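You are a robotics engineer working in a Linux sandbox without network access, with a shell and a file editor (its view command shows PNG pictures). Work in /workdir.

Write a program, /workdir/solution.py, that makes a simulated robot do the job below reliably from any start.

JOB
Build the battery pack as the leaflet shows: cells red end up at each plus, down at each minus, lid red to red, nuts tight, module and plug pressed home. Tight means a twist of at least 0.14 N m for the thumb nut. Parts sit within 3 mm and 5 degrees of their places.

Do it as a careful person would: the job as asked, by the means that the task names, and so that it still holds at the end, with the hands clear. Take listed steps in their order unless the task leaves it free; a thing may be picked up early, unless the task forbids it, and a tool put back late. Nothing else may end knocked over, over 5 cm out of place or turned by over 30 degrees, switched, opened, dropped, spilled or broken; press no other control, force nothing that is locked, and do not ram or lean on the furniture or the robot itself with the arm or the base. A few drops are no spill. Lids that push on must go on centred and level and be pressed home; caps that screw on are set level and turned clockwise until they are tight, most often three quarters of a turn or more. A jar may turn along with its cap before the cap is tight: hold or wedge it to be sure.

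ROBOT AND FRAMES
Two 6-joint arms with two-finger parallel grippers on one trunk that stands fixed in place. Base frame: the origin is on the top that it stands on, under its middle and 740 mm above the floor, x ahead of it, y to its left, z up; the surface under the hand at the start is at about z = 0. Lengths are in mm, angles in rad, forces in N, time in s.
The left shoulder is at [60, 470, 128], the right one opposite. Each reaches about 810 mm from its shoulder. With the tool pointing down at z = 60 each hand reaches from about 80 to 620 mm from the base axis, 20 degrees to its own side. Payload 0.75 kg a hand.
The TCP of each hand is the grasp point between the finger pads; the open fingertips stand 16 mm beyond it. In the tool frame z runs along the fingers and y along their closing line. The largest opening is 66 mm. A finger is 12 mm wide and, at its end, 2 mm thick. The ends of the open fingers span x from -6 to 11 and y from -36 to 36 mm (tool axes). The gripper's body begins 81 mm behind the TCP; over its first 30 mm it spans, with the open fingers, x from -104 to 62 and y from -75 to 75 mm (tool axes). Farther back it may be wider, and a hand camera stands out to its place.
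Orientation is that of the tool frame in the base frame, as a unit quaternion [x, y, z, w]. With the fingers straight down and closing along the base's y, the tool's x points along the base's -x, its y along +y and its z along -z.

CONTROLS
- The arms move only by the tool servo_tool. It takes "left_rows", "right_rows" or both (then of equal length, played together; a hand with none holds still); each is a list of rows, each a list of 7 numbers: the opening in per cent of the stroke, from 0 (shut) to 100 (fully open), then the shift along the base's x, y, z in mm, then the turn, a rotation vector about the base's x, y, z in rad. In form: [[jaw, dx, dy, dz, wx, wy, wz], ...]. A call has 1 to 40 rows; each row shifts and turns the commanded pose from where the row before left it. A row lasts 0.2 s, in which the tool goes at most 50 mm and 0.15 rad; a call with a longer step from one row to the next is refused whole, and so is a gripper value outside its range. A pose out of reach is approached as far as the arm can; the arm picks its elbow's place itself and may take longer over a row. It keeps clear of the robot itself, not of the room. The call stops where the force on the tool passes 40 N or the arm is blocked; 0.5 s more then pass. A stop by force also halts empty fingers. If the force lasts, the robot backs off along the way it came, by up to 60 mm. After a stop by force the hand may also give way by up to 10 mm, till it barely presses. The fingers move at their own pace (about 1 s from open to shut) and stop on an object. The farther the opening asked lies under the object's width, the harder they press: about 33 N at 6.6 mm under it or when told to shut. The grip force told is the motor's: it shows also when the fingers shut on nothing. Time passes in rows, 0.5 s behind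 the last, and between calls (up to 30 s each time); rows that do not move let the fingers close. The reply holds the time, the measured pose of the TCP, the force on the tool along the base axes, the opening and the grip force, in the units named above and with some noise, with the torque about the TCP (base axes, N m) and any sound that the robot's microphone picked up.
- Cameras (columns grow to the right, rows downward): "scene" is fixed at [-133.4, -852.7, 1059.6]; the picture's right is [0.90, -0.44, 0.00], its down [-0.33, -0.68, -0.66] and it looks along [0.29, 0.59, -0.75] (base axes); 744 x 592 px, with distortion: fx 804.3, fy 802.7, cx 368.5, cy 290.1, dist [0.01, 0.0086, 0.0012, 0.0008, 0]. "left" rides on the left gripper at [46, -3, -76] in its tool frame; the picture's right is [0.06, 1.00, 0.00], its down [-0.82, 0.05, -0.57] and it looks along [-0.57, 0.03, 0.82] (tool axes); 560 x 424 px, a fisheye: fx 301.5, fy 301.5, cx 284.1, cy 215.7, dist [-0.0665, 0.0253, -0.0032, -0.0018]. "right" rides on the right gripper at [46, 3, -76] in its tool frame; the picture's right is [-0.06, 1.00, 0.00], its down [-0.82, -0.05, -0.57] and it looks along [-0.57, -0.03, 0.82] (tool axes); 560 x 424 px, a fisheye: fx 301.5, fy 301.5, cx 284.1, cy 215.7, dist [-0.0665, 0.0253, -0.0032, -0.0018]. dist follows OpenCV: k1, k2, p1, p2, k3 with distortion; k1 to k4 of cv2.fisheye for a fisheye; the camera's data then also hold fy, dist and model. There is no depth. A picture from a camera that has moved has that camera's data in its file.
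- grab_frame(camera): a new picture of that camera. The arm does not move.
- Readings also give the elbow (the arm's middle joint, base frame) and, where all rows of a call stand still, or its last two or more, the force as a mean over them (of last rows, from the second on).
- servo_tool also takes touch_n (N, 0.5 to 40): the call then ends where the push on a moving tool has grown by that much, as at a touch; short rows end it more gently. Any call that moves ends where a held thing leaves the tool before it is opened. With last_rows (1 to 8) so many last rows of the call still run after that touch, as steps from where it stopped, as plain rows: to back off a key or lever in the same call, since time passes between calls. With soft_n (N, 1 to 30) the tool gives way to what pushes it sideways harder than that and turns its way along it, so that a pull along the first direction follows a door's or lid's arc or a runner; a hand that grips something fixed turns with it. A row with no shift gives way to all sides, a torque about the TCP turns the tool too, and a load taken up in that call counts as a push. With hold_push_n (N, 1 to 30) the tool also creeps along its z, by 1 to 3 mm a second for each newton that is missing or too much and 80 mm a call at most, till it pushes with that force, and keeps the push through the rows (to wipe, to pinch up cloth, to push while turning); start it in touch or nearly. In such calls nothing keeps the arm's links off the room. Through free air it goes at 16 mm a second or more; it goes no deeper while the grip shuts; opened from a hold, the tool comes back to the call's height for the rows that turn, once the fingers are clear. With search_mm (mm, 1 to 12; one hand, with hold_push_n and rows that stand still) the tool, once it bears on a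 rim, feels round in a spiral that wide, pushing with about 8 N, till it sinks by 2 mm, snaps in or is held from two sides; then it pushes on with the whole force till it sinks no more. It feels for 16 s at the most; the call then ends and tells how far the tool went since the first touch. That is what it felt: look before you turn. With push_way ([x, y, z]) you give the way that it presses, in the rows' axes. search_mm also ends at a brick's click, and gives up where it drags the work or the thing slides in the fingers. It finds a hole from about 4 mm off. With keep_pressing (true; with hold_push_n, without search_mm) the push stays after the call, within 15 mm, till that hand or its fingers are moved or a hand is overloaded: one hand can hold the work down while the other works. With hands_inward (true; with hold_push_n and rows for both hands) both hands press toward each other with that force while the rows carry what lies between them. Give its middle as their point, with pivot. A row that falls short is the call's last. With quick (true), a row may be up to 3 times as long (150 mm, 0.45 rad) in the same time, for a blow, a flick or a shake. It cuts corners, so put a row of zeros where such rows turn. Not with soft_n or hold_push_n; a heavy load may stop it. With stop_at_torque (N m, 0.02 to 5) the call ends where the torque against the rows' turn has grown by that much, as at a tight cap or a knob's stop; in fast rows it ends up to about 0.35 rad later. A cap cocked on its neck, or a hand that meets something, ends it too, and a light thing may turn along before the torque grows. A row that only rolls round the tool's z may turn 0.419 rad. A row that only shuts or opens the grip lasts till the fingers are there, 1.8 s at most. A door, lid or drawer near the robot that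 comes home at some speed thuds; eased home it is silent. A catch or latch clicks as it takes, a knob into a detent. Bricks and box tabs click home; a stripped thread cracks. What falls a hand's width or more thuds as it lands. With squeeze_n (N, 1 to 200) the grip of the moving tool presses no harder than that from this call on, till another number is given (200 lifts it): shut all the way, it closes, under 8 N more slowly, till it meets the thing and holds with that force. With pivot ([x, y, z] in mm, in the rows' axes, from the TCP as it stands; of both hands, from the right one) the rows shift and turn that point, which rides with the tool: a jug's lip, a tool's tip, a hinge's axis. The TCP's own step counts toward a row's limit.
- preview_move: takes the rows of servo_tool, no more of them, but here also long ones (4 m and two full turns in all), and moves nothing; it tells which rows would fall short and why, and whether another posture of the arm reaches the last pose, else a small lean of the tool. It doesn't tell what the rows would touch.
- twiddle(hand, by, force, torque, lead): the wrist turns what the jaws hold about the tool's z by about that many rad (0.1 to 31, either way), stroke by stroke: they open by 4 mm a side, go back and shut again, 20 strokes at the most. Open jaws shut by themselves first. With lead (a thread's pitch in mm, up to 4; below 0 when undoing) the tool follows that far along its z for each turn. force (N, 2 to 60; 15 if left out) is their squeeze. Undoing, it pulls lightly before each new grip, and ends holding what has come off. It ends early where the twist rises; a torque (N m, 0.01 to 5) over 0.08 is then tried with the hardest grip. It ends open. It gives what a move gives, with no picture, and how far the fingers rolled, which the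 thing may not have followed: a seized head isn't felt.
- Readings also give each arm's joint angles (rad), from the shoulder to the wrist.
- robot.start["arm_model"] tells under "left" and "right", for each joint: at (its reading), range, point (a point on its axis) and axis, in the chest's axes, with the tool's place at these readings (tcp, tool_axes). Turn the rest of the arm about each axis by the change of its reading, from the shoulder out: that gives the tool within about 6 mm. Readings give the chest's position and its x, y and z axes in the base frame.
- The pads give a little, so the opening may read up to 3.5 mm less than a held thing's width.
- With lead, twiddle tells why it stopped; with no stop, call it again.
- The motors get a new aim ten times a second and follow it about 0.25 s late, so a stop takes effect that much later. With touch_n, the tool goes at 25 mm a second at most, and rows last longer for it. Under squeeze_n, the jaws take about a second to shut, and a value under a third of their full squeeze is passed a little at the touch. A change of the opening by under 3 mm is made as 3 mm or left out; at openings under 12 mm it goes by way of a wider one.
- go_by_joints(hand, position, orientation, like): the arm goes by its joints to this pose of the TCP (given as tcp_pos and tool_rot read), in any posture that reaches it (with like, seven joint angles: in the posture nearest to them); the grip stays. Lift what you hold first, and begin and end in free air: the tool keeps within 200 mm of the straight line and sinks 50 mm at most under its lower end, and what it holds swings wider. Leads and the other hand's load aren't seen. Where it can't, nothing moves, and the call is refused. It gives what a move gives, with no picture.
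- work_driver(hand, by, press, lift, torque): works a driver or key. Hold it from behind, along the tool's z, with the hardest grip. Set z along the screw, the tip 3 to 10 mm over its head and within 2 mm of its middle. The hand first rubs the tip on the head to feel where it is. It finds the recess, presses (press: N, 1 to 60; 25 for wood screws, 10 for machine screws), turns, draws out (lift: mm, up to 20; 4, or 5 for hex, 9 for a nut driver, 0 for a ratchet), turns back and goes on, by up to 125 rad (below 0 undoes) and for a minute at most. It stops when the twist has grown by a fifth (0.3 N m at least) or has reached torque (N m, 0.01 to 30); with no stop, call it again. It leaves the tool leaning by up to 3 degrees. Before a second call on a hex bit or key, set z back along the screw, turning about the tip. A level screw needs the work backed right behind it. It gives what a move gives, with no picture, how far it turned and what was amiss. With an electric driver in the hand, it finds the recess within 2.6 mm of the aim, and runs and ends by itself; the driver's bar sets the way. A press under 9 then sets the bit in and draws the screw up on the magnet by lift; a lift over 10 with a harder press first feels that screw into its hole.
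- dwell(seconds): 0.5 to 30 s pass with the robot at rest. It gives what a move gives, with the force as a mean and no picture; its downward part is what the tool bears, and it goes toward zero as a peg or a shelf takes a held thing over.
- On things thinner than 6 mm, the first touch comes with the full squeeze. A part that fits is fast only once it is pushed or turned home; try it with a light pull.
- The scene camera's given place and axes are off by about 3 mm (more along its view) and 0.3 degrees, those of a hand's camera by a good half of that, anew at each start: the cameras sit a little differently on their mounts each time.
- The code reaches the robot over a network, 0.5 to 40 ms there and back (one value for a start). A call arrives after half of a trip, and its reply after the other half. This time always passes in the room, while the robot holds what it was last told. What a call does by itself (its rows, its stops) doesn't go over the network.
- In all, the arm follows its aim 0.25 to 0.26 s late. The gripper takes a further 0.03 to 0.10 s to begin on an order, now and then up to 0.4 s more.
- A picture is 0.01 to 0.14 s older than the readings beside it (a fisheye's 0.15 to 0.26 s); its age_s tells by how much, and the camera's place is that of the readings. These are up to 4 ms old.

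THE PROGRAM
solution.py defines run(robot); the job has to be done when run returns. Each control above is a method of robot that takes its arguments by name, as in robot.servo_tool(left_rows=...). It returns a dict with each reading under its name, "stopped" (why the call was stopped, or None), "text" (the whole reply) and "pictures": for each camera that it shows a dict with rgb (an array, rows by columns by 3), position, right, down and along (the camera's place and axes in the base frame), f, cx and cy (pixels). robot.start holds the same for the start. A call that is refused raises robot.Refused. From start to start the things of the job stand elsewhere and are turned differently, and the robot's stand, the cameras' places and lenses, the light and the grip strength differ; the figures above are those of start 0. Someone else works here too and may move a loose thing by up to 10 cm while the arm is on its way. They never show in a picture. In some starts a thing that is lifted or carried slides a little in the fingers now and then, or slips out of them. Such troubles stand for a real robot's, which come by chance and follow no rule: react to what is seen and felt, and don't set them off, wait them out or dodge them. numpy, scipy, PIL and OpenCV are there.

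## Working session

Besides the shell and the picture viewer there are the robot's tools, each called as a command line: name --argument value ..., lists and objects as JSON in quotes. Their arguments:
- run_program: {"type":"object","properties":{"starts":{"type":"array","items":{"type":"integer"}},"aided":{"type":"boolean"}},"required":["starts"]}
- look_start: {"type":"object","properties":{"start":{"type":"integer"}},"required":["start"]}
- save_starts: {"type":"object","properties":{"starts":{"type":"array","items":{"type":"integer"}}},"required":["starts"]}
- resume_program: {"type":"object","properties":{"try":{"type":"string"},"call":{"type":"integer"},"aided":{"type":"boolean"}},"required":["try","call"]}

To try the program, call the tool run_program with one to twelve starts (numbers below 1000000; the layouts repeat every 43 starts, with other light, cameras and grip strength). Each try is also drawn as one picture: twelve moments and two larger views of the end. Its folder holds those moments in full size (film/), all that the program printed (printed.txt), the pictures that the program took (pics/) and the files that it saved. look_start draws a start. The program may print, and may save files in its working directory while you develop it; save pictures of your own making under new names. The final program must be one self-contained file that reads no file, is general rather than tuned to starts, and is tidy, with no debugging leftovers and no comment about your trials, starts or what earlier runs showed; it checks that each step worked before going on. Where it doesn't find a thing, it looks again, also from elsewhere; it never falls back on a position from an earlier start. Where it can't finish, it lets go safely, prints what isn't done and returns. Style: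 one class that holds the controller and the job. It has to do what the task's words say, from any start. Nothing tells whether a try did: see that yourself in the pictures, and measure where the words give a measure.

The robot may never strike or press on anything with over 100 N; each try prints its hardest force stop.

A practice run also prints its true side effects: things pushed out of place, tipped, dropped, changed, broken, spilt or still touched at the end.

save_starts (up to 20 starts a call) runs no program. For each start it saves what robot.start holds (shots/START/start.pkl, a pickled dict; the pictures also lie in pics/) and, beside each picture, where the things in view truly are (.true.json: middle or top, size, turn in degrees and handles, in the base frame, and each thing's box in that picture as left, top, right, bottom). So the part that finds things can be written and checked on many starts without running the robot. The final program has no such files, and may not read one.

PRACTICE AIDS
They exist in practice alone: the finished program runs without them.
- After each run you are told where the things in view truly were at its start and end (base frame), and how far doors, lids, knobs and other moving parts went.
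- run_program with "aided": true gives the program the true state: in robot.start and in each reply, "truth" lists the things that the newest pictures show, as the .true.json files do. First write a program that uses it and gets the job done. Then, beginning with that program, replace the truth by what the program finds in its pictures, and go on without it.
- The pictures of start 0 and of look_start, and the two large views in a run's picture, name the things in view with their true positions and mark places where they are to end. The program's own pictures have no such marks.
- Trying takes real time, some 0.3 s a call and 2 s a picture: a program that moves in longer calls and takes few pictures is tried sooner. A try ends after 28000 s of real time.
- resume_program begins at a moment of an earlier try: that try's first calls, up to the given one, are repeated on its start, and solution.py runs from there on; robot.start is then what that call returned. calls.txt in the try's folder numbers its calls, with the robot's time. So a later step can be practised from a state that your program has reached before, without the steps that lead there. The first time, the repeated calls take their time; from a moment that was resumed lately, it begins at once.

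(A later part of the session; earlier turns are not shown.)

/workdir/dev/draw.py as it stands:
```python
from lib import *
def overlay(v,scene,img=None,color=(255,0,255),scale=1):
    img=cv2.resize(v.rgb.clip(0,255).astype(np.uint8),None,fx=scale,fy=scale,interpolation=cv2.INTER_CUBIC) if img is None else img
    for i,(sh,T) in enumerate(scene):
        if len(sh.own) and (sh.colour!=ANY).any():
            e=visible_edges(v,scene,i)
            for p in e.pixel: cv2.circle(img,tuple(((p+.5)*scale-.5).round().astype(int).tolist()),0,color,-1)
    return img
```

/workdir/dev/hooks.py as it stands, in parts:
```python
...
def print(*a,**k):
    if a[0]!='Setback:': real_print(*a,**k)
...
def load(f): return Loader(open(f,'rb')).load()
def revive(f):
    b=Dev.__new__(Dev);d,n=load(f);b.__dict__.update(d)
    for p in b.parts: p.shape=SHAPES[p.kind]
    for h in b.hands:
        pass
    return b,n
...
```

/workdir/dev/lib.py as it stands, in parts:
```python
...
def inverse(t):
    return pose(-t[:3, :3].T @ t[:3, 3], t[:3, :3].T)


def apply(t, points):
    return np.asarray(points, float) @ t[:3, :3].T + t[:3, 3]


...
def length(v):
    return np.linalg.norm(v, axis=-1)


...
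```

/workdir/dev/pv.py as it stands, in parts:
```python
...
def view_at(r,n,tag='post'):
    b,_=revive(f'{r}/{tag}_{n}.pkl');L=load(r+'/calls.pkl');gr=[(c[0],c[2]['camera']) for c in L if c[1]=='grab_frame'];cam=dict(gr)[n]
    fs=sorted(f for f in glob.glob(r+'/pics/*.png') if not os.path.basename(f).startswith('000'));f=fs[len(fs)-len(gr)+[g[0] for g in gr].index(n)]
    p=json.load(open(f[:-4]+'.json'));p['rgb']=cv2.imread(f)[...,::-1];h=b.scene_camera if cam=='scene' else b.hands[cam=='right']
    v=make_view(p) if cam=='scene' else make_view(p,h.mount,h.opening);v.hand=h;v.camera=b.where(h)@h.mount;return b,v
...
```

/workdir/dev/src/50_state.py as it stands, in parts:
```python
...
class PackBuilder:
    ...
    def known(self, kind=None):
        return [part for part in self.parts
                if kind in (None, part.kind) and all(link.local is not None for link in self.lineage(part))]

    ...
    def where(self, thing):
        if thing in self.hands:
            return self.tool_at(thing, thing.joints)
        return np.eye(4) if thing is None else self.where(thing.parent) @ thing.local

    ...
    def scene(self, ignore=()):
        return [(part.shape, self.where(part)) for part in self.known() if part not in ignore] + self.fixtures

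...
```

```bash
cd /workdir/runs/026_start4; ls | head -20; grep -n "checkpoint\|SETBACK" log.txt | tr '\n' ';' | cut -c1-3000; echo; awk '/checkpoint thumb nut 1/{f=1} f' log.txt | grep -v "seen\|  fit" | cut -c1-170 | head -150
```

```text
calls.pkl
calls.txt
ck_10.pkl
ck_110.pkl
ck_13.pkl
ck_150.pkl
ck_173.pkl
ck_221.pkl
ck_224.pkl
ck_264.pkl
ck_293.pkl
ck_296.pkl
ck_298.pkl
ck_320.pkl
ck_334.pkl
ck_347.pkl
ck_37.pkl
ck_462.pkl
ck_468.pkl
ck_471.pkl
23:10 == checkpoint cell in socket 1;27:13 == checkpoint cell in socket 1;59:37 == checkpoint cell in socket 3;88:62 == checkpoint cell in socket 5;93:65 == checkpoint cell in socket 5;114:86 == checkpoint cell in socket 5;141:110 == checkpoint cell in socket 2;188:150 == checkpoint cell in socket 4;221:173 == checkpoint cell in socket 6;277:221 == checkpoint spacer;281:224 == checkpoint spacer;324:264 == checkpoint lid;357:293 == checkpoint thumb nut 1;361:296 == checkpoint thumb nut 1;365:298 == checkpoint thumb nut 1;387:320 == checkpoint thumb nut 1;398:334 SETBACK no clear way for the left arm;399:334 == checkpoint thumb nut 1;419:347 == checkpoint thumb nut 1;534:462 == checkpoint thumb nut 2;542:468 SETBACK the nut is not where it was;543:468 == checkpoint thumb nut 2;547:471 == checkpoint thumb nut 2;572:492 == checkpoint thumb nut 2;701:621 == checkpoint module;705:626 == checkpoint module;735:649 == checkpoint module;756:665 == checkpoint plug;760:669 == checkpoint plug;761:669 SETBACK no way to bring the plug to its place;762:669 == checkpoint plug;763:669 SETBACK no way to bring the plug to its place;764:669 == checkpoint plug;765:669 SETBACK no way to bring the plug to its place;766:669 == checkpoint plug;767:669 SETBACK no way to bring the plug to its place;

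293 == checkpoint thumb nut 1
296   spot r nu10 True 1.00 [328. -83.   0.] [-4.  3. -0.]
296 == checkpoint thumb nut 1
298   spot r nu11 True 0.99 [ 344. -222.    0.] [-4.  3. -0.]
298 == checkpoint thumb nut 1
298   choose nu11 right -1.0 1.71 [375.   0.   0.]
305   nudge [0.3 1.4 1.7] F [-1. -1.  1.] w 31.9
306   nudge [-1.2 -0.  -0.3] F [1. 2. 0.] w 31.9
307   set_jaw F [2. 2. 2.] w 19.0
315   nudge [0.9 0.4 1.7] F [2. 3. 9.] w 19.0
317   nudge [-0.4  0.7  0.2] F [3. 2. 7.] w 19.0
320   release nu11 [-0.51 -1.26  0.   -0.    0.   -0.  ]
320 == checkpoint thumb nut 1
320   choose nu11 left -1.0 0.15 direct
330   nudge [0.4 0.5 2.1] F [ 1. -0.  2.] w 32.8
331   nudge [ 0.7  0.4 -0. ] F [0. 0. 2.] w 32.8
332   set_jaw F [-2.  3.  1.] w 19.3
334 SETBACK no clear way for the left arm
334 == checkpoint thumb nut 1
334   choose nu11 left -1.0 0.14 direct
341   nudge [0.6 0.5 0.3] F [ 0.  1. -1.] w 19.3
342   nudge [0.1 0.2 2.2] F [-1.  2. 10.] w 19.0
344   nudge [ 0.6 -0.1 -0.2] F [ 2. -0.  3.] w 19.0
347   release nu11 [-0.14  0.09 -0.27  0.18 -0.03  0.  ]
347 == checkpoint thumb nut 1
352   nudge [ 0.1 -0.8  0.3] F [-2.  4.  0.] w 31.9
353   set_jaw F [-2.  4.  1.] w 19.0
354   roll 4.90 T 0.10 F [ 1. -1.  0.] w 19.0 [(97.0, -15.0)]
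358   nudge [-0.2 -0.8  0.2] F [-1.  1.  0.] w 31.9
359   set_jaw F [-0.  2.  2.] w 19.6
360   roll 4.98 T 0.08 F [-0.  1. -0.] w 19.6 [(96.0, 60.0)]
364   nudge [ 1.  -1.   0.2] F [ 2. -3. -1.] w 32.5
365   nudge [-0.3 -0.3 -0.3] F [ 3. -4.  0.] w 32.5
366   set_jaw F [ 2. -4. -0.] w 19.0
367   roll 4.92 T 0.07 F [ 1. -2. -0.] w 19.0 [(96.0, 139.0)]
371   nudge [-1.7  1.1 -1.9] F [ 2. -4.  0.] w 31.9
372   nudge [-0.6  1.3 -1.5] F [-2.  2. -2.] w 31.9
373   nudge [-0.2  0.5 -0.5] F [-2.  2. -2.] w 31.9
374   set_jaw F [-2.  1.  0.] w 19.3
375   roll 5.17 T 0.07 F [-2.  1. -1.] w 19.3 [(95.0, -158.0)]
379   nudge [1.  0.2 0.8] F [ 2. -4.  0.] w 32.2
380   set_jaw F [ 2. -3.  1.] w 19.6
381   roll 5.01 T 0.08 F [-1. -0.  0.] w 19.3 [(94.0, -82.0)]
385   nudge [-0.1  0.6 -1.6] F [-0.  1. -1.] w 32.5
386   nudge [-0.1  0.8 -0.1] F [-1.  3. -0.] w 32.5
387   set_jaw F [-1.  2. -0.] w 19.3
388   roll 4.99 T 0.07 F [ 0. -1. -0.] w 19.3 [(94.0, -8.0)]
392   nudge [ 0.7 -0.   0.9] F [ 0. -2.  1.] w 32.2
393   set_jaw F [-0. -0.  4.] w 19.0
394   roll 0.52 T 0.07 F [-1.  2.  3.] w 19.0 [(94.0, -36.0)]
398   nudge [-0.3 -0.2 -0.3] F [-0.  0.  0.] w 31.9
399   set_jaw F [-0.  2.  2.] w 19.3
400   roll 0.20 T 0.05 F [-1.  2.  4.] w 19.3 [(94.0, -46.0)]
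401   roll 0.20 T 0.08 F [ 1. -1.  4.] w 19.3 [(94.0, -58.0)]
402   roll 0.20 T 0.09 F [-0. -1.  1.] w 19.3 [(94.0, -69.0)]
403   roll 0.20 T 0.04 F [ 0. -1.  6.] w 19.3 [(94.0, -81.0)]
404   roll 0.20 T 0.03 F [ 0. -1.  5.] w 19.3 [(94.0, -92.0)]
405   roll 0.20 T 0.04 F [-1.  1.  4.] w 19.3 [(94.0, -103.0)]
406   roll 0.20 T 0.05 F [-0. -1.  2.] w 19.3 [(94.0, -115.0)]
407   roll 0.20 T 0.06 F [-0. -0.  2.] w 19.3 [(94.0, -126.0)]
408   roll 0.20 T 0.07 F [-1. -1.  3.] w 19.3 [(94.0, -138.0)]
409   roll 0.20 T 0.07 F [-1.  0.  4.] w 19.0 [(93.0, -148.0)]
410   roll 0.20 T 0.08 F [-1.  0.  2.] w 19.0 [(93.0, -160.0)]
411   roll 0.20 T 0.07 F [ 1. -2.  3.] w 19.0 [(93.0, -171.0)]
412   roll 0.20 T 0.10 F [ 0. -2.  2.] w 19.0 [(93.0, 177.0)]
413   roll 0.20 T 0.07 F [ 1. -1.  2.] w 19.0 [(93.0, 166.0)]
414   roll 0.20 T 0.09 F [-1. -1.  4.] w 19.0 [(93.0, 155.0)]
415   roll 0.20 T 0.07 F [ 0. -1.  2.] w 19.0 [(93.0, 143.0)]
416   roll 0.20 T 0.09 F [-1. -0.  0.] w 19.0 [(93.0, 132.0)]
417   roll 0.20 T 0.07 F [-1. -1.  1.] w 19.0 [(93.0, 121.0)]
418   roll 0.20 T 0.05 F [-1. -0.  0.] w 19.0 [(93.0, 109.0)]
419   roll 0.20 T 0.07 F [-1.  1.  0.] w 19.0 [(93.0, 98.0)]
420   roll 0.20 T 0.07 F [-0.  1.  1.] w 19.0 [(93.0, 86.0)]
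421   roll 0.20 T 0.11 F [-0. -0. -1.] w 19.0 [(93.0, 75.0)]
422   roll 0.20 T 0.05 F [-1. -1.  1.] w 19.0 [(93.0, 63.0)]
423   roll 0.20 T 0.11 F [ 0.  0. -1.] w 19.0 [(93.0, 52.0)]
424   roll 0.20 T 0.07 F [-1. -1.  1.] w 19.0 [(93.0, 41.0)]
428   set_jaw F [ 2. -2. -0.] w 19.3
429   roll 0.20 T 0.09 F [ 1. -2.  3.] w 19.3 [(93.0, 30.0)]
430   roll 0.20 T 0.06 F [ 1. -1.  2.] w 19.3 [(93.0, 18.0)]
431   roll 0.20 T 0.08 F [ 2. -4.  6.] w 19.3 [(93.0, 7.0)]
432   roll 0.20 T 0.04 F [ 0. -2.  6.] w 19.3 [(93.0, -5.0)]
433   roll 0.20 T 0.06 F [ 0. -1.  2.] w 19.3 [(93.0, -17.0)]
434   roll 0.20 T 0.04 F [ 1. -1.  4.] w 19.3 [(93.0, -28.0)]
435   roll 0.20 T 0.08 F [ 0. -3.  4.] w 19.3 [(93.0, -40.0)]
436   roll 0.20 T 0.10 F [ 2. -4.  6.] w 19.3 [(93.0, -51.0)]
437   roll 0.20 T 0.12 F [ 2. -3.  4.] w 19.3 [(93.0, -63.0)]
438   roll 0.20 T 0.08 F [ 2. -3.  2.] w 19.3 [(93.0, -74.0)]
439   roll 0.20 T 0.09 F [ 1. -1.  1.] w 19.3 [(93.0, -86.0)]
440   roll 0.20 T 0.09 F [ 0. -1.  0.] w 19.0 [(93.0, -97.0)]
441   roll 0.20 T 0.11 F [ 0. -2. -0.] w 19.0 [(93.0, -109.0)]
442   roll 0.20 T 0.19 F [ 1. -3.  1.] w 19.0 [(93.0, -120.0)]
443   roll 0.20 T 0.17 F [ 0. -2.  6.] w 19.3 [(93.0, -131.0)]
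447   nudge [-0.1  0.3 -0.4] F [ 0.  2. -0.] w 32.2
448   set_jaw F [-0.  1.  0.] w 19.6
449   roll 0.20 T 0.11 F [-0. -0.  3.] w 19.3 [(93.0, -131.0)]
450   roll 0.20 T 0.17 F [ 0. -3.  3.] w 19.3 [(93.0, -134.0)]
451   roll 0.20 T 0.22 F [ 0. -0.  2.] w 19.6 [(93.0, -138.0)]
452   roll 0.20 T 0.10 F [1. 0. 6.] w 19.3 [(93.0, -138.0)]
456   nudge [-0.1  0.2 -0.3] F [ 1. -0. -1.] w 32.2
457   set_jaw F [ 1. -2. -0.] w 19.0
458   roll 0.20 T 0.23 F [ 1. -3.  3.] w 19.3 [(93.0, -138.0)]
459   roll 0.20 T 0.16 F [ 0. -3.  5.] w 18.8 [(93.0, -139.0)]
462 == checkpoint thumb nut 2
462   choose nu10 right -1.0 0.20 direct
468   spot r nu10 True 0.98 [ 307. -142.    0.] [-4.  3. -0.]
468 SETBACK the nut is not where it was
468 == checkpoint thumb nut 2
471   spot r nu10 True 1.00 [ 307. -143.    0.] [-4.  4. -0.]
471 == checkpoint thumb nut 2
471   choose nu10 right -1.0 0.15 direct
478   nudge [-0.8  0.5  0.7] F [-1. -1.  1.] w 31.9
479   set_jaw F [-3. -1.  3.] w 19.6
487   nudge [-0.1  0.6  2.4] F [-1.  1.  8.] w 19.6
489   nudge [-0.7  0.4  0. ] F [1. 1. 3.] w 19.6
492   release nu10 [ 0.23  0.12  0.31 -0.1   0.12  0.  ]
492 == checkpoint thumb nut 2
497   nudge [1.1 1.9 3.3] F [-2. -3.  0.] w 32.5
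498   nudge [0.8 0.9 1.8] F [2. 3. 1.] w 32.5
499   nudge [-0.2 -1.  -1.5] F [ 3.  3. -0.] w 32.5
500   nudge [-0.5 -0.6 -0.5] F [-1. -3. -1.] w 32.5
501   set_jaw F [-2. -2.  1.] w 19.6
502   roll 5.17 T 0.08 F [-0. -0. -0.] w 19.6 [(97.0, -175.0), (93.0, -139.0)]
506   nudge [-0.3 -0.6 -0.9] F [2. 5. 0.] w 32.5
507   set_jaw F [ 0.  4. -0.] w 19.0
508   roll 4.93 T 0.07 F [1. 2. 1.] w 19.0 [(96.0, -98.0), (93.0, -139.0)]
512   nudge [-0.5 -1.3 -2.5] F [2. 4. 0.] w 31.9
513   nudge [ 0.  -0.3  0.5] F [-2. -3. -1.] w 31.9
514   set_jaw F [-1. -4.  0.] w 19.0
515   roll 4.86 T 0.01 F [1. 2. 3.] w 19.0 [(96.0, -13.0), (93.0, -139.0)]
519   nudge [-0.2 -0.   1.2] F [ 2.  4. -0.] w 31.9
520   set_jaw F [2. 6. 0.] w 19.0
521   roll 5.20 T 0.07 F [2. 3. 7.] w 19.0 [(95.0, 50.0), (93.0, -139.0)]
525   nudge [-1.1 -1.9 -1. ] F [-1. -2. -2.] w 31.9
526   nudge [0.6 2.2 0.3] F [-1. -4. -0.] w 31.9
527   nudge [0.5 1.2 0.6] F [ 0.  0. -0.] w 31.9
528   nudge [0.6 1.2 0.6] F [1. 3. 1.] w 31.9
529   set_jaw F [1. 4. 2.] w 19.0
530   roll 5.19 T 0.04 F [1. 2. 4.] w 19.0 [(94.0, 114.0), (93.0, -139.0)]
534   nudge [-0.  -2.3 -2.1] F [ 1.  2. -1.] w 31.9
535   nudge [-0.5 -1.  -0.5] F [-1. -1. -2.] w 31.9
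536   nudge [-0.1  0.4  0.8] F [-0. -3. -1.] w 31.9
537   set_jaw F [-1. -4.  0.] w 19.0
538   roll 4.96 T 0.04 F [-1.  0.  1.] w 19.0 [(94.0, -166.0), (93.0, -138.0)]
542   nudge [-1.8  1.1 -0.1] F [1. 5. 0.] w 31.9
543   nudge [ 1.9 -1.1  0.2] F [-1.  0. -1.] w 31.9
544   nudge [ 2.  -0.9  0.4] F [ 1.  2. -0.] w 31.9
545   nudge [ 2.  -0.6  0.6] F [ 3.  3. -1.] w 31.9
546   set_jaw F [0. 0. 0.] w 18.8
547   roll 0.20 T 0.04 F [1. 0. 3.] w 18.8 [(94.0, -174.0), (93.0, -138.0)]
```

View /workdir/runs/026_start4/film.png

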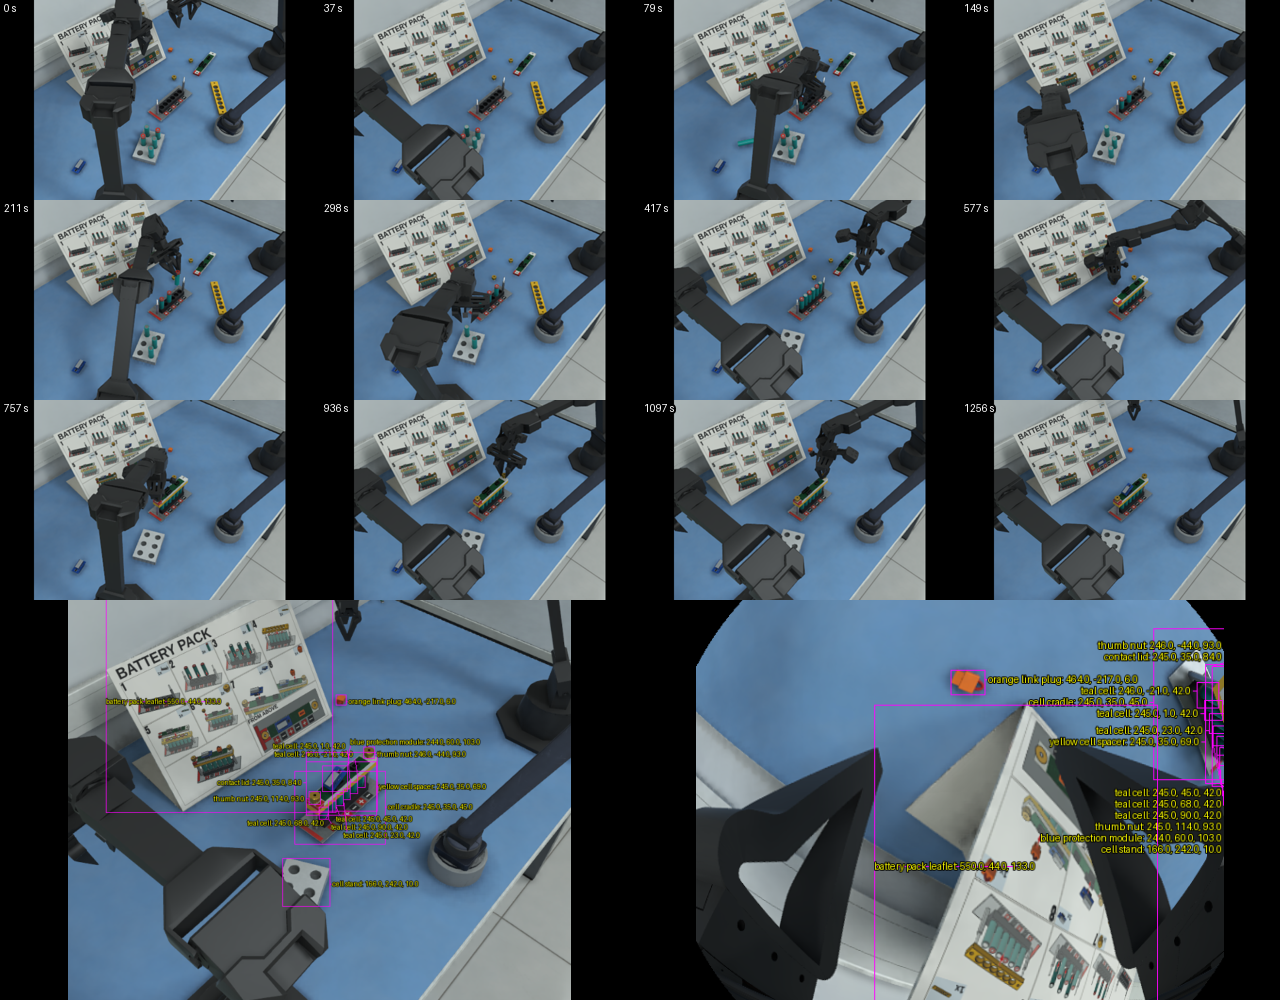

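```bash
cd /workdir/runs/026_start4; awk '$1>=590' log.txt | grep -v "nudge.*w 3" | cut -c1-200 | tail -85; cat printed.txt | tail; tail -3 calls.txt | cut -c1-200; ls | grep -v "^ck_\|^pre_\|^post_"
```

```text
636    fit l 0.0mm 0.00deg mo12:0.68 0.0s
636   seen mo12 0.68 0.81 5610
639    fit l 0.7mm 0.10deg cr0:0.96 li9:0.67 nu10:0.72 nu11:0.56 mo12:0.59 0.2s
639   seen mo12 0.59 0.79 5660
639   seen cr0 0.96 0.89 3759
639   seen li9 0.67 0.84 6863
641    fit l 0.2mm 0.07deg cr0:0.97 li9:0.67 nu10:0.71 nu11:0.52 mo12:0.64 0.2s
641   seen mo12 0.64 0.78 5653
641   seen cr0 0.97 0.88 4498
641   seen li9 0.67 0.81 9368
643   nudge [ 0.6 -1.   5.1] F [-0. -1. 12.] w 11.8
644   nudge [ 0.6 -1.1  5. ] F [-1.  3. 10.] w 11.8
645    fit l 0.1mm 0.03deg cr0:0.99 li9:0.70 nu10:0.74 nu11:0.61 mo12:0.65 0.2s
645   seen mo12 0.65 0.78 5676
645   seen cr0 0.99 0.93 4472
645   seen li9 0.70 0.84 10725
646   nudge [ 1.  -0.5  0.3] F [-2.  3.  0.] w 11.8
649    fit l 0.1mm 0.04deg cr0:0.97 li9:0.64 nu10:0.78 nu11:0.49 mo12:0.57 0.1s
649   seen cr0 0.97 0.89 5816
649   seen li9 0.64 0.77 8406
649   seen mo12 0.57 0.77 5018
649   release mo12 [-0.1   0.57  2.07  1.18 -0.21  0.21]
649 == checkpoint module
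652    fit l 0.2mm 0.16deg cr0:0.95 li9:0.77 nu10:0.78 nu11:0.52 mo12:0.53 0.1s
652   seen cr0 0.95 0.87 5793
652   seen li9 0.77 0.81 6922
652   seen mo12 0.53 0.79 3969
654    fit l 0.2mm 0.12deg cr0:0.99 li9:0.62 nu10:0.76 nu11:0.48 mo12:0.48 0.1s
654   seen cr0 0.99 0.92 5558
654   seen li9 0.62 0.77 9292
654   seen mo12 0.48 0.78 5888
656   nudge [-0.4 -0.5  1.2] F [-0.  0.  2.] w 24.9
657   set_jaw F [ 0. -1.  3.] w 12.0
657    push 8 [249.44  54.77  93.57] F [ 0. -1.  3.] w 12.0
658    push 16 [249.49  54.64  93.28] F [ 1. -3.  9.] w 12.0
659    push 24 [249.42  54.61  93.28] F [ 2. -4. 14.] w 12.0
660    push 32 [249.36  54.48  93.09] F [ 1. -2. 19.] w 12.0
661    push 0 [249.61  54.06  92.59] F [ 3. -6. 23.] w 11.8
665    fit l 0.3mm 0.02deg cr0:0.98 li9:0.65 nu10:0.79 nu11:0.43 mo12:0.46 0.2s
665   seen cr0 0.98 0.94 5475
665   seen li9 0.65 0.78 8513
665   seen mo12 0.46 0.79 5635
665   press [-22.14   0.41  19.69]
665 == checkpoint plug
669    fit r 0.2mm 0.03deg cr0:0.39 sp8:1.00 0.1s
669   spot r pl13 True 1.00 [ 473. -235.    6.] [-4.  3.  0.]
669    fit r 0.2mm 0.01deg cr0:0.40 sp8:1.00 pl13:0.80 0.1s
669 == checkpoint plug
669 SETBACK no way to bring the plug to its place
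669 == checkpoint plug
669 SETBACK no way to bring the plug to its place
669 == checkpoint plug
669 SETBACK no way to bring the plug to its place
669 == checkpoint plug
669 SETBACK no way to bring the plug to its place
669 Traceback (most recent call last):
  File "solution.py", line 1716, in build
    self.advance(self.undone()[0])
    ~~~~~~~~~~~~^^^^^^^^^^^^^^^^^^
  File "solution.py", line 1776, in advance
    s.keep(step.name);super().advance(step)
                      ~~~~~~~~~~~~~~~^^^^^^
  File "solution.py", line 1689, in advance
    elif leg := self.choose(step):
                ~~~~~~~~~~~^^^^^^
  File "solution.py", line 1753, in f
    r=getattr(PackBuilder,name)(s,*a,**k);t=show(s,r,*a)
  File "solution.py", line 1678, in choose
    raise Setback(f"no way to bring the {step.kind} to its place")
<run_path>.Setback: no way to bring the plug to its place
During handling of the above exception, another exception occurred:
Traceback (most recent call last):
  File "solution.py", line 1818, in run
    experiment(b)
    ~~~~~~~~~~^^^
  File "solution.py", line 1825, in experiment
    b.build()
    ~~~~~~~^^
  File "solution.py", line 1720, in build
    self.recover()
    ~~~~~~~~~~~~^^
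  File "solution.py", line 1779, in recover
    if len(SB)>3 and len(set(SB[-4:]))==1: raise Impasse('repeated: '+e)
                                           ^^^^^^^^^^^^^^^^^^^^^^^^^^^^^
<run_path>.Impasse: repeated: no way to bring the plug to its place
^
<run_path>.Impasse: repeated: no way to bring the plug to its place

6 setbacks; real 749 s
667 1251.6 s servo_tool
668 1255.8 s servo_tool
669 1255.8 s grab_frame
calls.pkl
calls.txt
film
film.png
log.txt
pics
printed.txt
solution.py
```

```bash
cd /workdir/runs/026_start21; grep "checkpoint\|SETBACK" log.txt | sed 's/== checkpoint//' | tr '\n' ';' ; echo; awk '/checkpoint module/{f=1} f' log.txt | cut -c1-200 | head -60; cd ../026_start7;  grep "checkpoint\|SETBACK" log.txt | sed 's/== checkpoint//' | tr '\n' ';' ; echo;  cd ../026_start0;  grep "checkpoint\|SETBACK" log.txt | sed 's/== checkpoint//' | tr '\n' ';' ; echo; awk '/checkpoint thumb nut 1/{f=1} f' log.txt | cut -c1-200 | head -50
```

```text
10  cell in socket 1;13  cell in socket 1;39  cell in socket 3;63  cell in socket 5;66  cell in socket 5;92  cell in socket 2;116  cell in socket 4;154  cell in socket 6;195  spacer;198  spacer;233  lid;265  thumb nut 1;268  thumb nut 1;270  thumb nut 1;290  thumb nut 1;318  thumb nut 1;431  thumb nut 2;452  thumb nut 2;476  thumb nut 2;588  module;591  module;649 SETBACK the module doesn't go into its place;649  module;669  module;673 SETBACK the module is not where it was;
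588 == checkpoint module
591    fit l 0.1mm 0.19deg st1:0.85 0.0s
591   spot l mo12 True 1.00 [287. 379.   0.] [ 3. -5. -0.]
591    fit l 0.1mm 0.01deg st1:0.86 mo12:0.93 0.1s
591 == checkpoint module
591   choose mo12 left -1.0 0.24 direct
594    fit l 0.8mm 0.36deg cr0:0.25 st1:0.76 mo12:0.87 0.1s
594   seen mo12 0.87 0.93 4537
596    fit l 0.4mm 0.17deg st1:0.67 mo12:0.86 0.1s
596   seen mo12 0.86 0.91 6452
598   nudge [-0.  -0.4 -0.2] F [-0.  1.  2.] w 24.8
599   set_jaw F [2. 0. 5.] w 11.9
601    fit l 0.6mm 0.15deg cr0:0.31 st1:0.55 mo12:0.66 0.1s
601   seen mo12 0.66 0.82 5922
604    fit l 0.2mm 0.23deg cr0:0.78 li9:0.56 nu10:0.74 nu11:0.74 mo12:0.67 0.2s
604   seen mo12 0.67 0.69 5903
604   seen cr0 0.78 0.84 3934
604   seen li9 0.56 0.78 7127
606    fit l 0.6mm 0.01deg cr0:0.94 li9:0.64 nu10:0.68 nu11:0.77 mo12:0.66 0.2s
606   seen mo12 0.66 0.72 5907
606   seen cr0 0.94 0.90 3696
606   seen li9 0.64 0.63 10360
608   nudge [ 0.   0.6 -0.7] F [ 2. -5.  0.] w 11.9
609   nudge [0.3 0.5 6.1] F [-1.  0.  8.] w 11.9
610   nudge [0.3 0.5 5.9] F [-2.  2. 11.] w 11.9
612    fit l 0.4mm 0.09deg cr0:0.92 li9:0.61 nu10:0.68 nu11:0.72 mo12:0.63 0.2s
612   seen mo12 0.63 0.70 5905
612   seen cr0 0.92 0.78 3976
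612   seen li9 0.61 0.65 10465
614   nudge [ 0.9  1.5 -1.4] F [ 1. -2.  1.] w 11.9
615   nudge [ 0.3  0.1 -0.6] F [-3.  5. -1.] w 11.9
616   nudge [ 1.3 -1.5  6.7] F [ 2.  0. 10.] w 11.9
617   nudge [ 1.5 -1.5  6.6] F [ 1.  2. 12.] w 11.9
619    fit l 0.1mm 0.06deg cr0:0.90 li9:0.64 nu10:0.68 nu11:0.77 mo12:0.64 0.2s
619   seen mo12 0.64 0.71 5905
619   seen cr0 0.90 0.83 4280
619   seen li9 0.64 0.62 10349
621   nudge [-0.  -0.1 -0.4] F [-4.  2. -0.] w 11.9
622   nudge [ 2.3 -3.2  6.8] F [ 0. -1.  9.] w 11.9
623   nudge [ 2.5 -3.5  6.7] F [-1. -0.  9.] w 11.9
625    fit l 0.3mm 0.04deg cr0:0.93 li9:0.66 nu10:0.41 nu11:0.73 mo12:0.68 0.2s
625   seen mo12 0.68 0.70 5909
625   seen cr0 0.93 0.80 3870
625   seen li9 0.66 0.65 9936
627   nudge [ 0.   0.1 -0.8] F [ 4. -5.  0.] w 11.9
628   nudge [ 0.6 -0.3  6.5] F [ 2. -2.  5.] w 11.9
629   nudge [ 0.7 -0.4  6.6] F [ 1. -1. 10.] w 11.9
631    fit l 0.1mm 0.05deg cr0:0.96 li9:0.63 nu10:0.68 nu11:0.74 mo12:0.59 0.2s
631   seen mo12 0.59 0.70 5885
631   seen cr0 0.96 0.84 4288
631   seen li9 0.63 0.64 10045
633   nudge [-0.5 -0.6  0.7] F [ 1. -3.  1.] w 11.9
634   nudge [ 0.8 -0.4  5.8] F [-1. -0. 12.] w 11.9
635   nudge [ 0.7 -0.5  5.7] F [-0.  2. 10.] w 11.9
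637    fit l 0.1mm 0.06deg cr0:0.92 li9:0.65 nu10:0.58 nu11:0.77 mo12:0.67 0.2s
637   seen mo12 0.67 0.73 5851
637   seen cr0 0.92 0.83 4003
637   seen li9 0.65 0.69 10319
639   nudge [ 0.4  1.1 -1.6] F [ 4. -4.  0.] w 11.9
640   nudge [-0.1 -0.3  0.8] F [-1.  3. -2.] w 11.9
11  cell in socket 1;14  cell in socket 1;52  cell in socket 3;76  cell in socket 5;79  cell in socket 5;107  cell in socket 2;143  cell in socket 4;185  cell in socket 6;208  spacer;211  spacer;241  lid;266  thumb nut 1;269  thumb nut 1;271  thumb nut 1;292  thumb nut 1;424  thumb nut 2;424 SETBACK no way to bring the nut to its place;424  thumb nut 2;424 SETBACK no way to bring the nut to its place;424  thumb nut 2;424 SETBACK no way to bring the nut to its place;424  thumb nut 2;424 SETBACK no way to bring the nut to its place;
14  cell in socket 1;16  cell in socket 1;54  cell in socket 3;81  cell in socket 5;84  cell in socket 5;110  cell in socket 2;137  cell in socket 4;161  cell in socket 6;199  spacer;202  spacer;229  lid;268  thumb nut 1;271  thumb nut 1;273  thumb nut 1;298  thumb nut 1;308 SETBACK the nut is not where it was;318  thumb nut 1;
268 == checkpoint thumb nut 1
271    fit r 0.2mm 0.20deg st1:0.92 0.0s
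271   spot r nu10 True 0.99 [ 347. -139.    0.] [ 5. -1. -0.]
271    fit r 0.1mm 0.02deg st1:0.95 nu10:0.83 0.0s
271 == checkpoint thumb nut 1
273    fit r 0.3mm 0.08deg cr0:0.64 st1:0.96 sp8:0.70 li9:0.59 nu10:1.00 0.2s
273   spot r nu11 True 0.96 [ 325. -211.    0.] [ 2. -3. -0.]
273    fit r 0.1mm 0.02deg cr0:0.63 st1:0.96 sp8:0.75 li9:0.59 nu10:1.00 nu11:0.85 0.1s
273 == checkpoint thumb nut 1
273   choose nu11 right -1.0 0.13 direct
276    fit r 0.2mm 0.06deg cr0:0.11 nu10:0.83 nu11:0.80 pl13:0.31 0.1s
276   seen nu11 0.80 0.78 1595
278    fit r 0.1mm 0.03deg cr0:0.24 nu10:0.80 nu11:0.80 0.0s
278   seen nu11 0.80 0.77 2411
280   nudge [ 0.2 -0.3 -0. ] F [-1. -1.  1.] w 31.9
281   set_jaw F [-1. -2.  2.] w 19.1
283    fit r 0.6mm 0.38deg cr0:0.23 nu10:0.82 nu11:0.74 0.1s
283   seen nu11 0.74 0.57 3268
285    fit r 0.8mm 0.10deg cr0:0.65 st1:0.98 sp8:0.98 li9:0.71 nu10:0.80 nu11:0.72 0.2s
285   seen nu11 0.72 0.54 3258
285   seen cr0 0.65 0.94 3686
287    fit r 0.3mm 0.15deg cr0:0.68 st1:0.98 sp8:1.00 li9:0.68 nu10:0.87 nu11:0.55 0.2s
287   seen nu11 0.55 0.54 3260
287    fit r 0.0mm 0.00deg cr0:0.70 st1:0.98 sp8:1.00 li9:0.68 nu10:0.87 nu11:0.55 0.1s
287   seen nu11 0.55 0.54 3265
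287   seen cr0 0.70 0.93 4352
289   nudge [ 0.8 -0.9 -0.2] F [1. 1. 1.] w 19.1
290   nudge [ 0.6 -0.6 -1.1] F [-2. -4. -1.] w 19.1
291   nudge [-0.7  0.4  0.1] F [-2. -3. -2.] w 19.1
292   nudge [-0.6  0.5  0.2] F [-2. -4. -2.] w 19.1
293   nudge [0.1 0.8 1.9] F [0. 1. 4.] w 19.1
294    fit r 0.4mm 0.03deg cr0:0.96 st1:1.00 li9:0.62 nu10:0.83 nu11:0.49 0.1s
294   seen nu11 0.49 0.52 3259
294   seen cr0 0.96 0.93 4827
295   nudge [-0.1 -0.9  0.5] F [-1. -1.  4.] w 19.1
298    fit r 0.2mm 0.08deg cr0:0.68 st1:0.99 sp8:1.00 li9:0.75 nu10:0.86 nu11:0.62 0.1s
298   seen cr0 0.68 0.94 3639
298   seen nu11 0.62 0.76 1993
298   release nu11 [-0.29  0.18 -0.1  -0.41  0.08 -0.  ]
298 == checkpoint thumb nut 1
302    fit r 1.3mm 0.27deg cr0:0.56 st1:0.70 sp8:0.74 li9:0.53 nu10:0.94 nu11:0.43 0.2s
302   seen cr0 0.56 0.85 6657
302   seen nu11 0.43 0.61 3976
303   nudge [0.5 0.3 1.1] F [-2. -4. -1.] w 31.9
304   set_jaw F [-3. -6.  0.] w 19.4
305   roll 4.85 T 0.06 F [-0.  0.  1.] w 19.4 [(97.0, -162.0)]
308    fit r 1.1mm 0.14deg cr0:0.58 st1:0.80 sp8:0.86 li9:0.50 nu10:0.77 nu11:0.18 0.2s
308   seen cr0 0.58 0.88 6959
308   seen nu11 0.18 0.52 3904 NOT [ 5. -2. -1.]
308   spot r nu11 False 0.22
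```

```bash
cd /workdir/dev; cat pz.py pv.py; python - <<'E'
import pickle
L=pickle.load(open('/workdir/runs/026_start4/calls.pkl','rb'))
for n,name,k,r in L:
    if n in (626,636,639,649,665) and r.get('truth'):
        for t in r['truth']:
            if 'module' in t['name'] or 'lid' in t['name'] or 'plug' in t['name']: print(n,t)
E
```

```text
# pz.py run call... : zoom round the fingertips
from pv import *
T=[];Zm=int(os.environ.get('Z',3))
for a in sys.argv[1:]:
    if not a.isdigit(): r='../runs/'+a;continue
    b,v=view_at(r,int(a),'post' if os.path.exists(f'{r}/post_{a}.pkl') else 'pre');v.rgb=255*(v.rgb/255).clip(0,1)**.7;img=cv2.getRectSubPix(overlay(v,b.scene(),scale=Zm),(500,600),(284.*Zm,float(os.environ.get('CY',140))*Zm));cv2.putText(img,r[8:]+' '+a,(3,14),0,.5,(255,255,0),1);T.append(img)
k=min(3,len(T));T+=[0*T[0]]*(-len(T)%k)
cv2.imwrite('m1.png',np.vstack([np.hstack(T[i:i+k]) for i in range(0,len(T),k)])[...,::-1])
# pv.py run call... : pictures of these calls with the model drawn in
from draw import *
import json,glob
def view_at(r,n,tag='post'):
    b,_=revive(f'{r}/{tag}_{n}.pkl');L=load(r+'/calls.pkl');gr=[(c[0],c[2]['camera']) for c in L if c[1]=='grab_frame'];cam=dict(gr)[n]
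    fs=sorted(f for f in glob.glob(r+'/pics/*.png') if not os.path.basename(f).startswith('000'));f=fs[len(fs)-len(gr)+[g[0] for g in gr].index(n)]
    p=json.load(open(f[:-4]+'.json'));p['rgb']=cv2.imread(f)[...,::-1];h=b.scene_camera if cam=='scene' else b.hands[cam=='right']
    v=make_view(p) if cam=='scene' else make_view(p,h.mount,h.opening);v.hand=h;v.camera=b.where(h)@h.mount;return b,v
if __name__=='__main__':
    T=[]
    for a in sys.argv[1:]:
        if not a.isdigit(): r='../runs/'+a;continue
        b,v=view_at(r,int(a),'post' if os.path.exists(f'{r}/post_{a}.pkl') else 'pre');img=cv2.resize(overlay(v,b.scene()),(560,424));cv2.putText(img,r[8:]+' '+a,(3,14),0,.5,(255,255,0),1);T.append(img)
    k=min(3,len(T)) if len(T)!=4 else 2;T+=[0*T[0]]*(-len(T)%k)
    cv2.imwrite('m1.png',np.vstack([np.hstack(T[i:i+k]) for i in range(0,len(T),k)])[...,::-1])
626 {'name': 'contact lid', 'centre': [245.0, 35.0, 84.0], 'size': [174.0, 30.0, 19.0], 'yaw': -89.0, 'tilt': 0, 'foot_top_z': [75.0, 94.0]}
626 {'name': 'blue protection module', 'centre': [287.0, 454.0, 9.0], 'size': [46.0, 26.0, 19.0], 'yaw': 109.0, 'tilt': 0, 'foot_top_z': [0.0, 19.0]}
626 {'name': 'orange link plug', 'centre': [464.0, -217.0, 6.0], 'size': [19.0, 12.0, 32.0], 'yaw': -162.0, 'tilt': 90, 'foot_top_z': [0.0, 12.0]}
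636 {'name': 'contact lid', 'centre': [245.0, 35.0, 84.0], 'size': [174.0, 30.0, 19.0], 'yaw': -89.0, 'tilt': 0, 'foot_top_z': [75.0, 94.0]}
636 {'name': 'blue protection module', 'centre': [288.0, 454.0, 48.0], 'size': [46.0, 26.0, 19.0], 'yaw': 109.0, 'tilt': 0, 'foot_top_z': [38.0, 57.0]}
636 {'name': 'orange link plug', 'centre': [464.0, -217.0, 6.0], 'size': [19.0, 12.0, 32.0], 'yaw': -162.0, 'tilt': 90, 'foot_top_z': [0.0, 12.0]}
639 {'name': 'contact lid', 'centre': [245.0, 35.0, 84.0], 'size': [174.0, 30.0, 19.0], 'yaw': -89.0, 'tilt': 0, 'foot_top_z': [75.0, 94.0]}
639 {'name': 'blue protection module', 'centre': [238.0, 59.0, 137.0], 'size': [46.0, 26.0, 19.0], 'yaw': -89.0, 'tilt': 1, 'foot_top_z': [128.0, 147.0]}
639 {'name': 'orange link plug', 'centre': [464.0, -217.0, 6.0], 'size': [19.0, 12.0, 32.0], 'yaw': -162.0, 'tilt': 90, 'foot_top_z': [0.0, 12.0]}
649 {'name': 'contact lid', 'centre': [245.0, 35.0, 84.0], 'size': [174.0, 30.0, 19.0], 'yaw': -89.0, 'tilt': 0, 'foot_top_z': [75.0, 94.0]}
649 {'name': 'blue protection module', 'centre': [245.0, 60.0, 103.0], 'size': [46.0, 26.0, 19.0], 'yaw': -91.0, 'tilt': 26, 'foot_top_z': [84.0, 121.0]}
649 {'name': 'orange link plug', 'centre': [464.0, -217.0, 6.0], 'size': [19.0, 12.0, 32.0], 'yaw': -162.0, 'tilt': 90, 'foot_top_z': [0.0, 12.0]}
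665 {'name': 'contact lid', 'centre': [245.0, 35.0, 84.0], 'size': [174.0, 30.0, 19.0], 'yaw': -89.0, 'tilt': 0, 'foot_top_z': [75.0, 94.0]}
665 {'name': 'blue protection module', 'centre': [244.0, 60.0, 103.0], 'size': [46.0, 26.0, 19.0], 'yaw': -89.0, 'tilt': 26, 'foot_top_z': [84.0, 121.0]}
665 {'name': 'orange link plug', 'centre': [464.0, -217.0, 6.0], 'size': [19.0, 12.0, 32.0], 'yaw': -162.0, 'tilt': 90, 'foot_top_z': [0.0, 12.0]}
```

```bash
cd /workdir/dev; export OMP_NUM_THREADS=1; Z=2.2 CY=170 python - <<'E'
import sys,os
sys.argv=['x']
from pv import *
T=[]
for r,n in (('026_start4',639),('026_start4',652),('026_start4',665)):
    b,v=view_at('../runs/'+r,n);v.rgb=255*(v.rgb/255).clip(0,1)**.7
    raw=cv2.resize(v.rgb,None,fx=3,fy=3,interpolation=cv2.INTER_CUBIC).clip(0,255).astype(np.uint8)
    o=overlay(v,b.scene(),scale=3)
    T.append(np.vstack([cv2.getRectSubPix(i,(600,560),(284.*3,185*3.)) for i in (raw,o)]))
cv2.imwrite('m1.png',np.hstack(T)[...,::-1])
E
```

```text
(no output)
```

View /workdir/dev/m1.png

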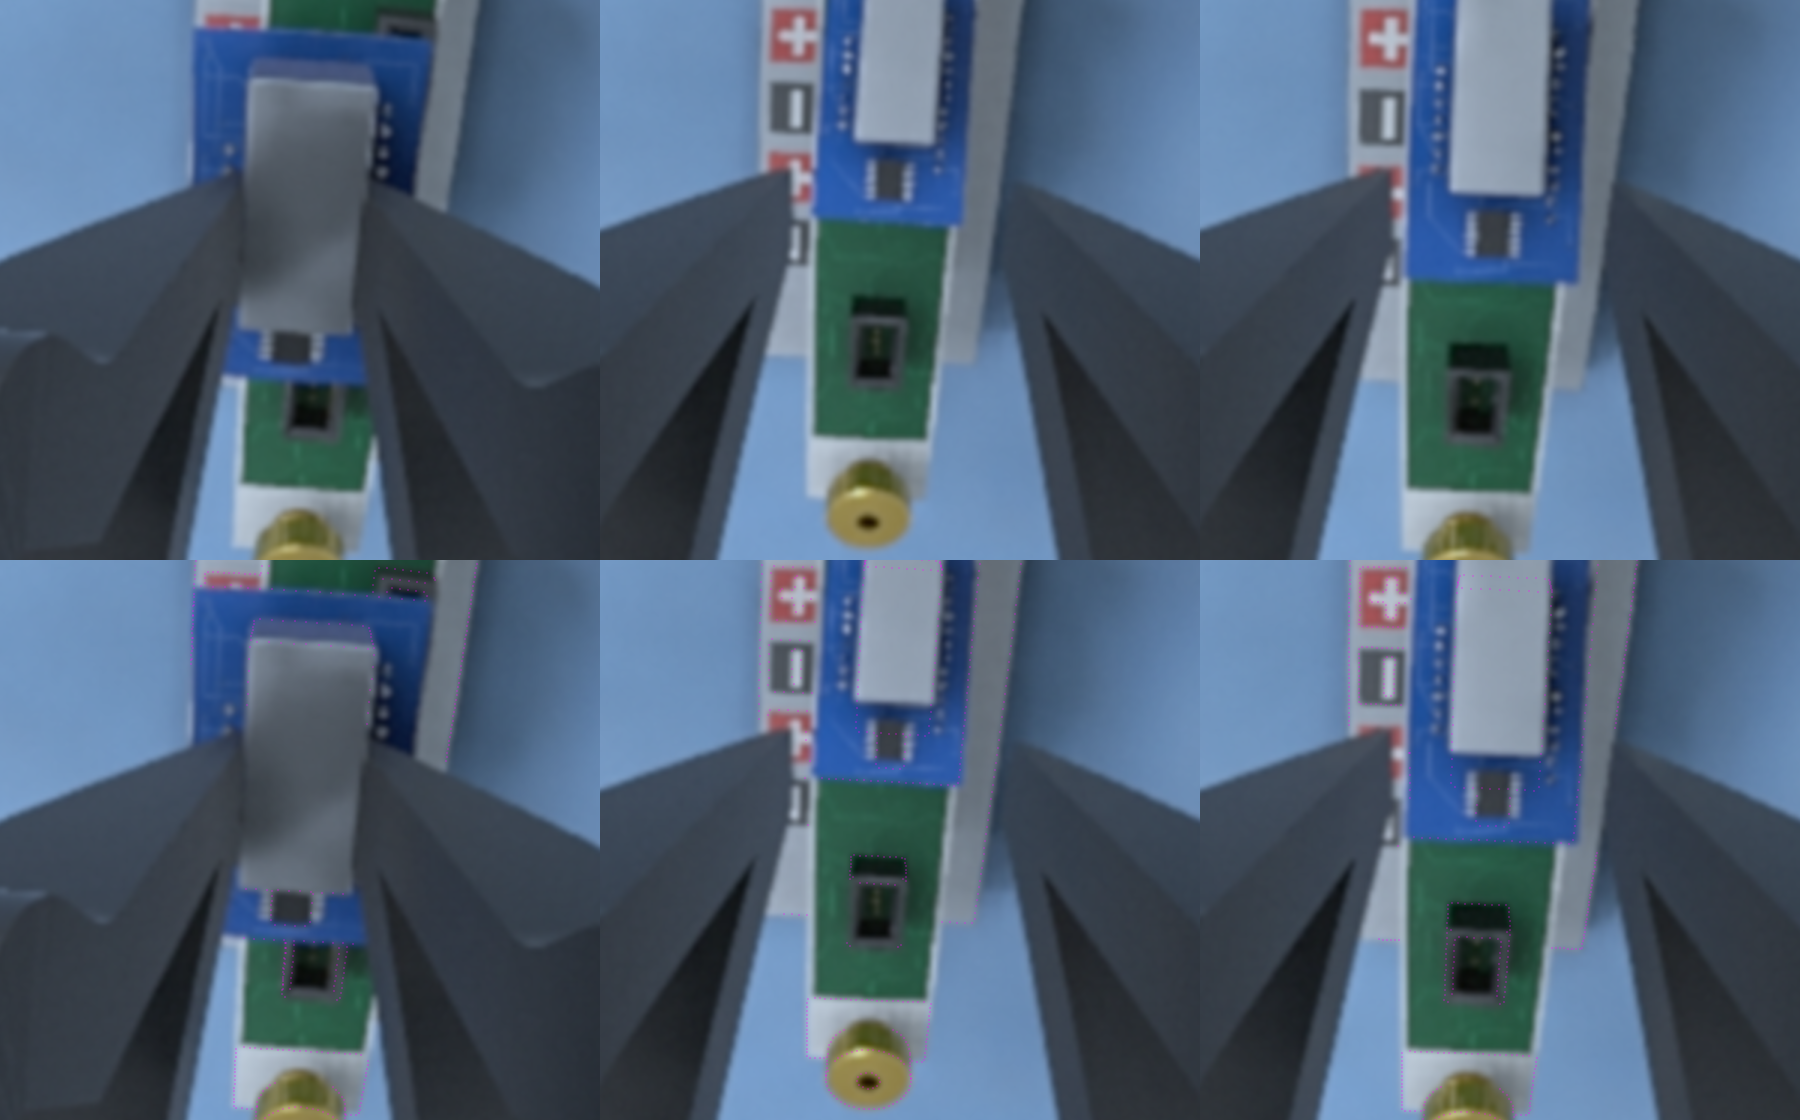

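```bash
cd /workdir/dev; export OMP_NUM_THREADS=1; ls; cat draw.py; python - <<'E'
import sys,os,glob
sys.argv=['x']
from pv import *
# list all pictures in run 026 with distance & elevation to module / lid
for r in sorted(glob.glob('../runs/026_*')):
    out=[]
    for f in glob.glob(r+'/post_*.pkl'):
        n=int(f.split('_')[-1][:-4]);b,_=revive(f)
        m=b.parts[12]
        if m not in b.known() or not m.match: continue
        for h in b.hands:
            e=apply(inverse(b.where(m)),(b.where(h)@h.mount)[:3,3])
            if length(e)<260 and m.parent is None: out.append((n,h.name[0],e.round(0).tolist(),round(m.match,2)))
    print(r,sorted(out))
E
```

```text
a3.py
a6.py
a7.py
a8.py
a9.py
b1.py
b2.py
b3.py
b4.py
b5.py
b6.py
ba.py
ba6.pkl
base.py
build.sh
c1.py
c2.py
cal21.pkl
cal28.pkl
cal35.pkl
cal4.pkl
cl.py
d1.pkl
d1.py
d2.py
d3.py
d4.py
draw.py
e1.py
e2.py
e3.py
e4.py
ed.py
fake.py
hooks.py
k1.py
k2.py
k3.py
kin.py
lib.py
m1.png
m2.png
m3.png
mont.py
pal.pkl
pal.py
plot.py
pv.py
pz.py
shapes.py
show.py
src
v0.py
v1.py
x1.py
x2.py
x3.py
x4.py
x5.py
x6.py
x7.py
x8.py
x9.py
xs.py
y1.py
from lib import *
def overlay(v,scene,img=None,color=(255,0,255),scale=1):
    img=cv2.resize(v.rgb.clip(0,255).astype(np.uint8),None,fx=scale,fy=scale,interpolation=cv2.INTER_CUBIC) if img is None else img
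    for i,(sh,T) in enumerate(scene):
        if len(sh.own) and (sh.colour!=ANY).any():
            e=visible_edges(v,scene,i)
            for p in e.pixel: cv2.circle(img,tuple(((p+.5)*scale-.5).round().astype(int).tolist()),0,color,-1)
    return img
../runs/026_start0 []
../runs/026_start21 [(157, 'l', [-105.0, -102.0, 189.0], np.float64(0.47)), (159, 'l', [-106.0, -104.0, 155.0], np.float64(0.42)), (164, 'l', [-106.0, -102.0, 208.0], np.float64(0.51)), (594, 'l', [-43.0, -3.0, 153.0], np.float64(0.87)), (596, 'l', [-45.0, -2.0, 125.0], np.float64(0.86))]
../runs/026_start4 [(629, 'l', [-50.0, -5.0, 155.0], np.float64(0.82)), (631, 'l', [-49.0, -4.0, 132.0], np.float64(0.78))]
../runs/026_start7 [(17, 'l', [54.0, -152.0, 189.0], np.float64(0.49)), (19, 'l', [53.0, -153.0, 159.0], np.float64(0.47)), (188, 'l', [11.0, -159.0, 190.0], np.float64(0.45)), (190, 'l', [11.0, -159.0, 160.0], np.float64(0.45))]
```

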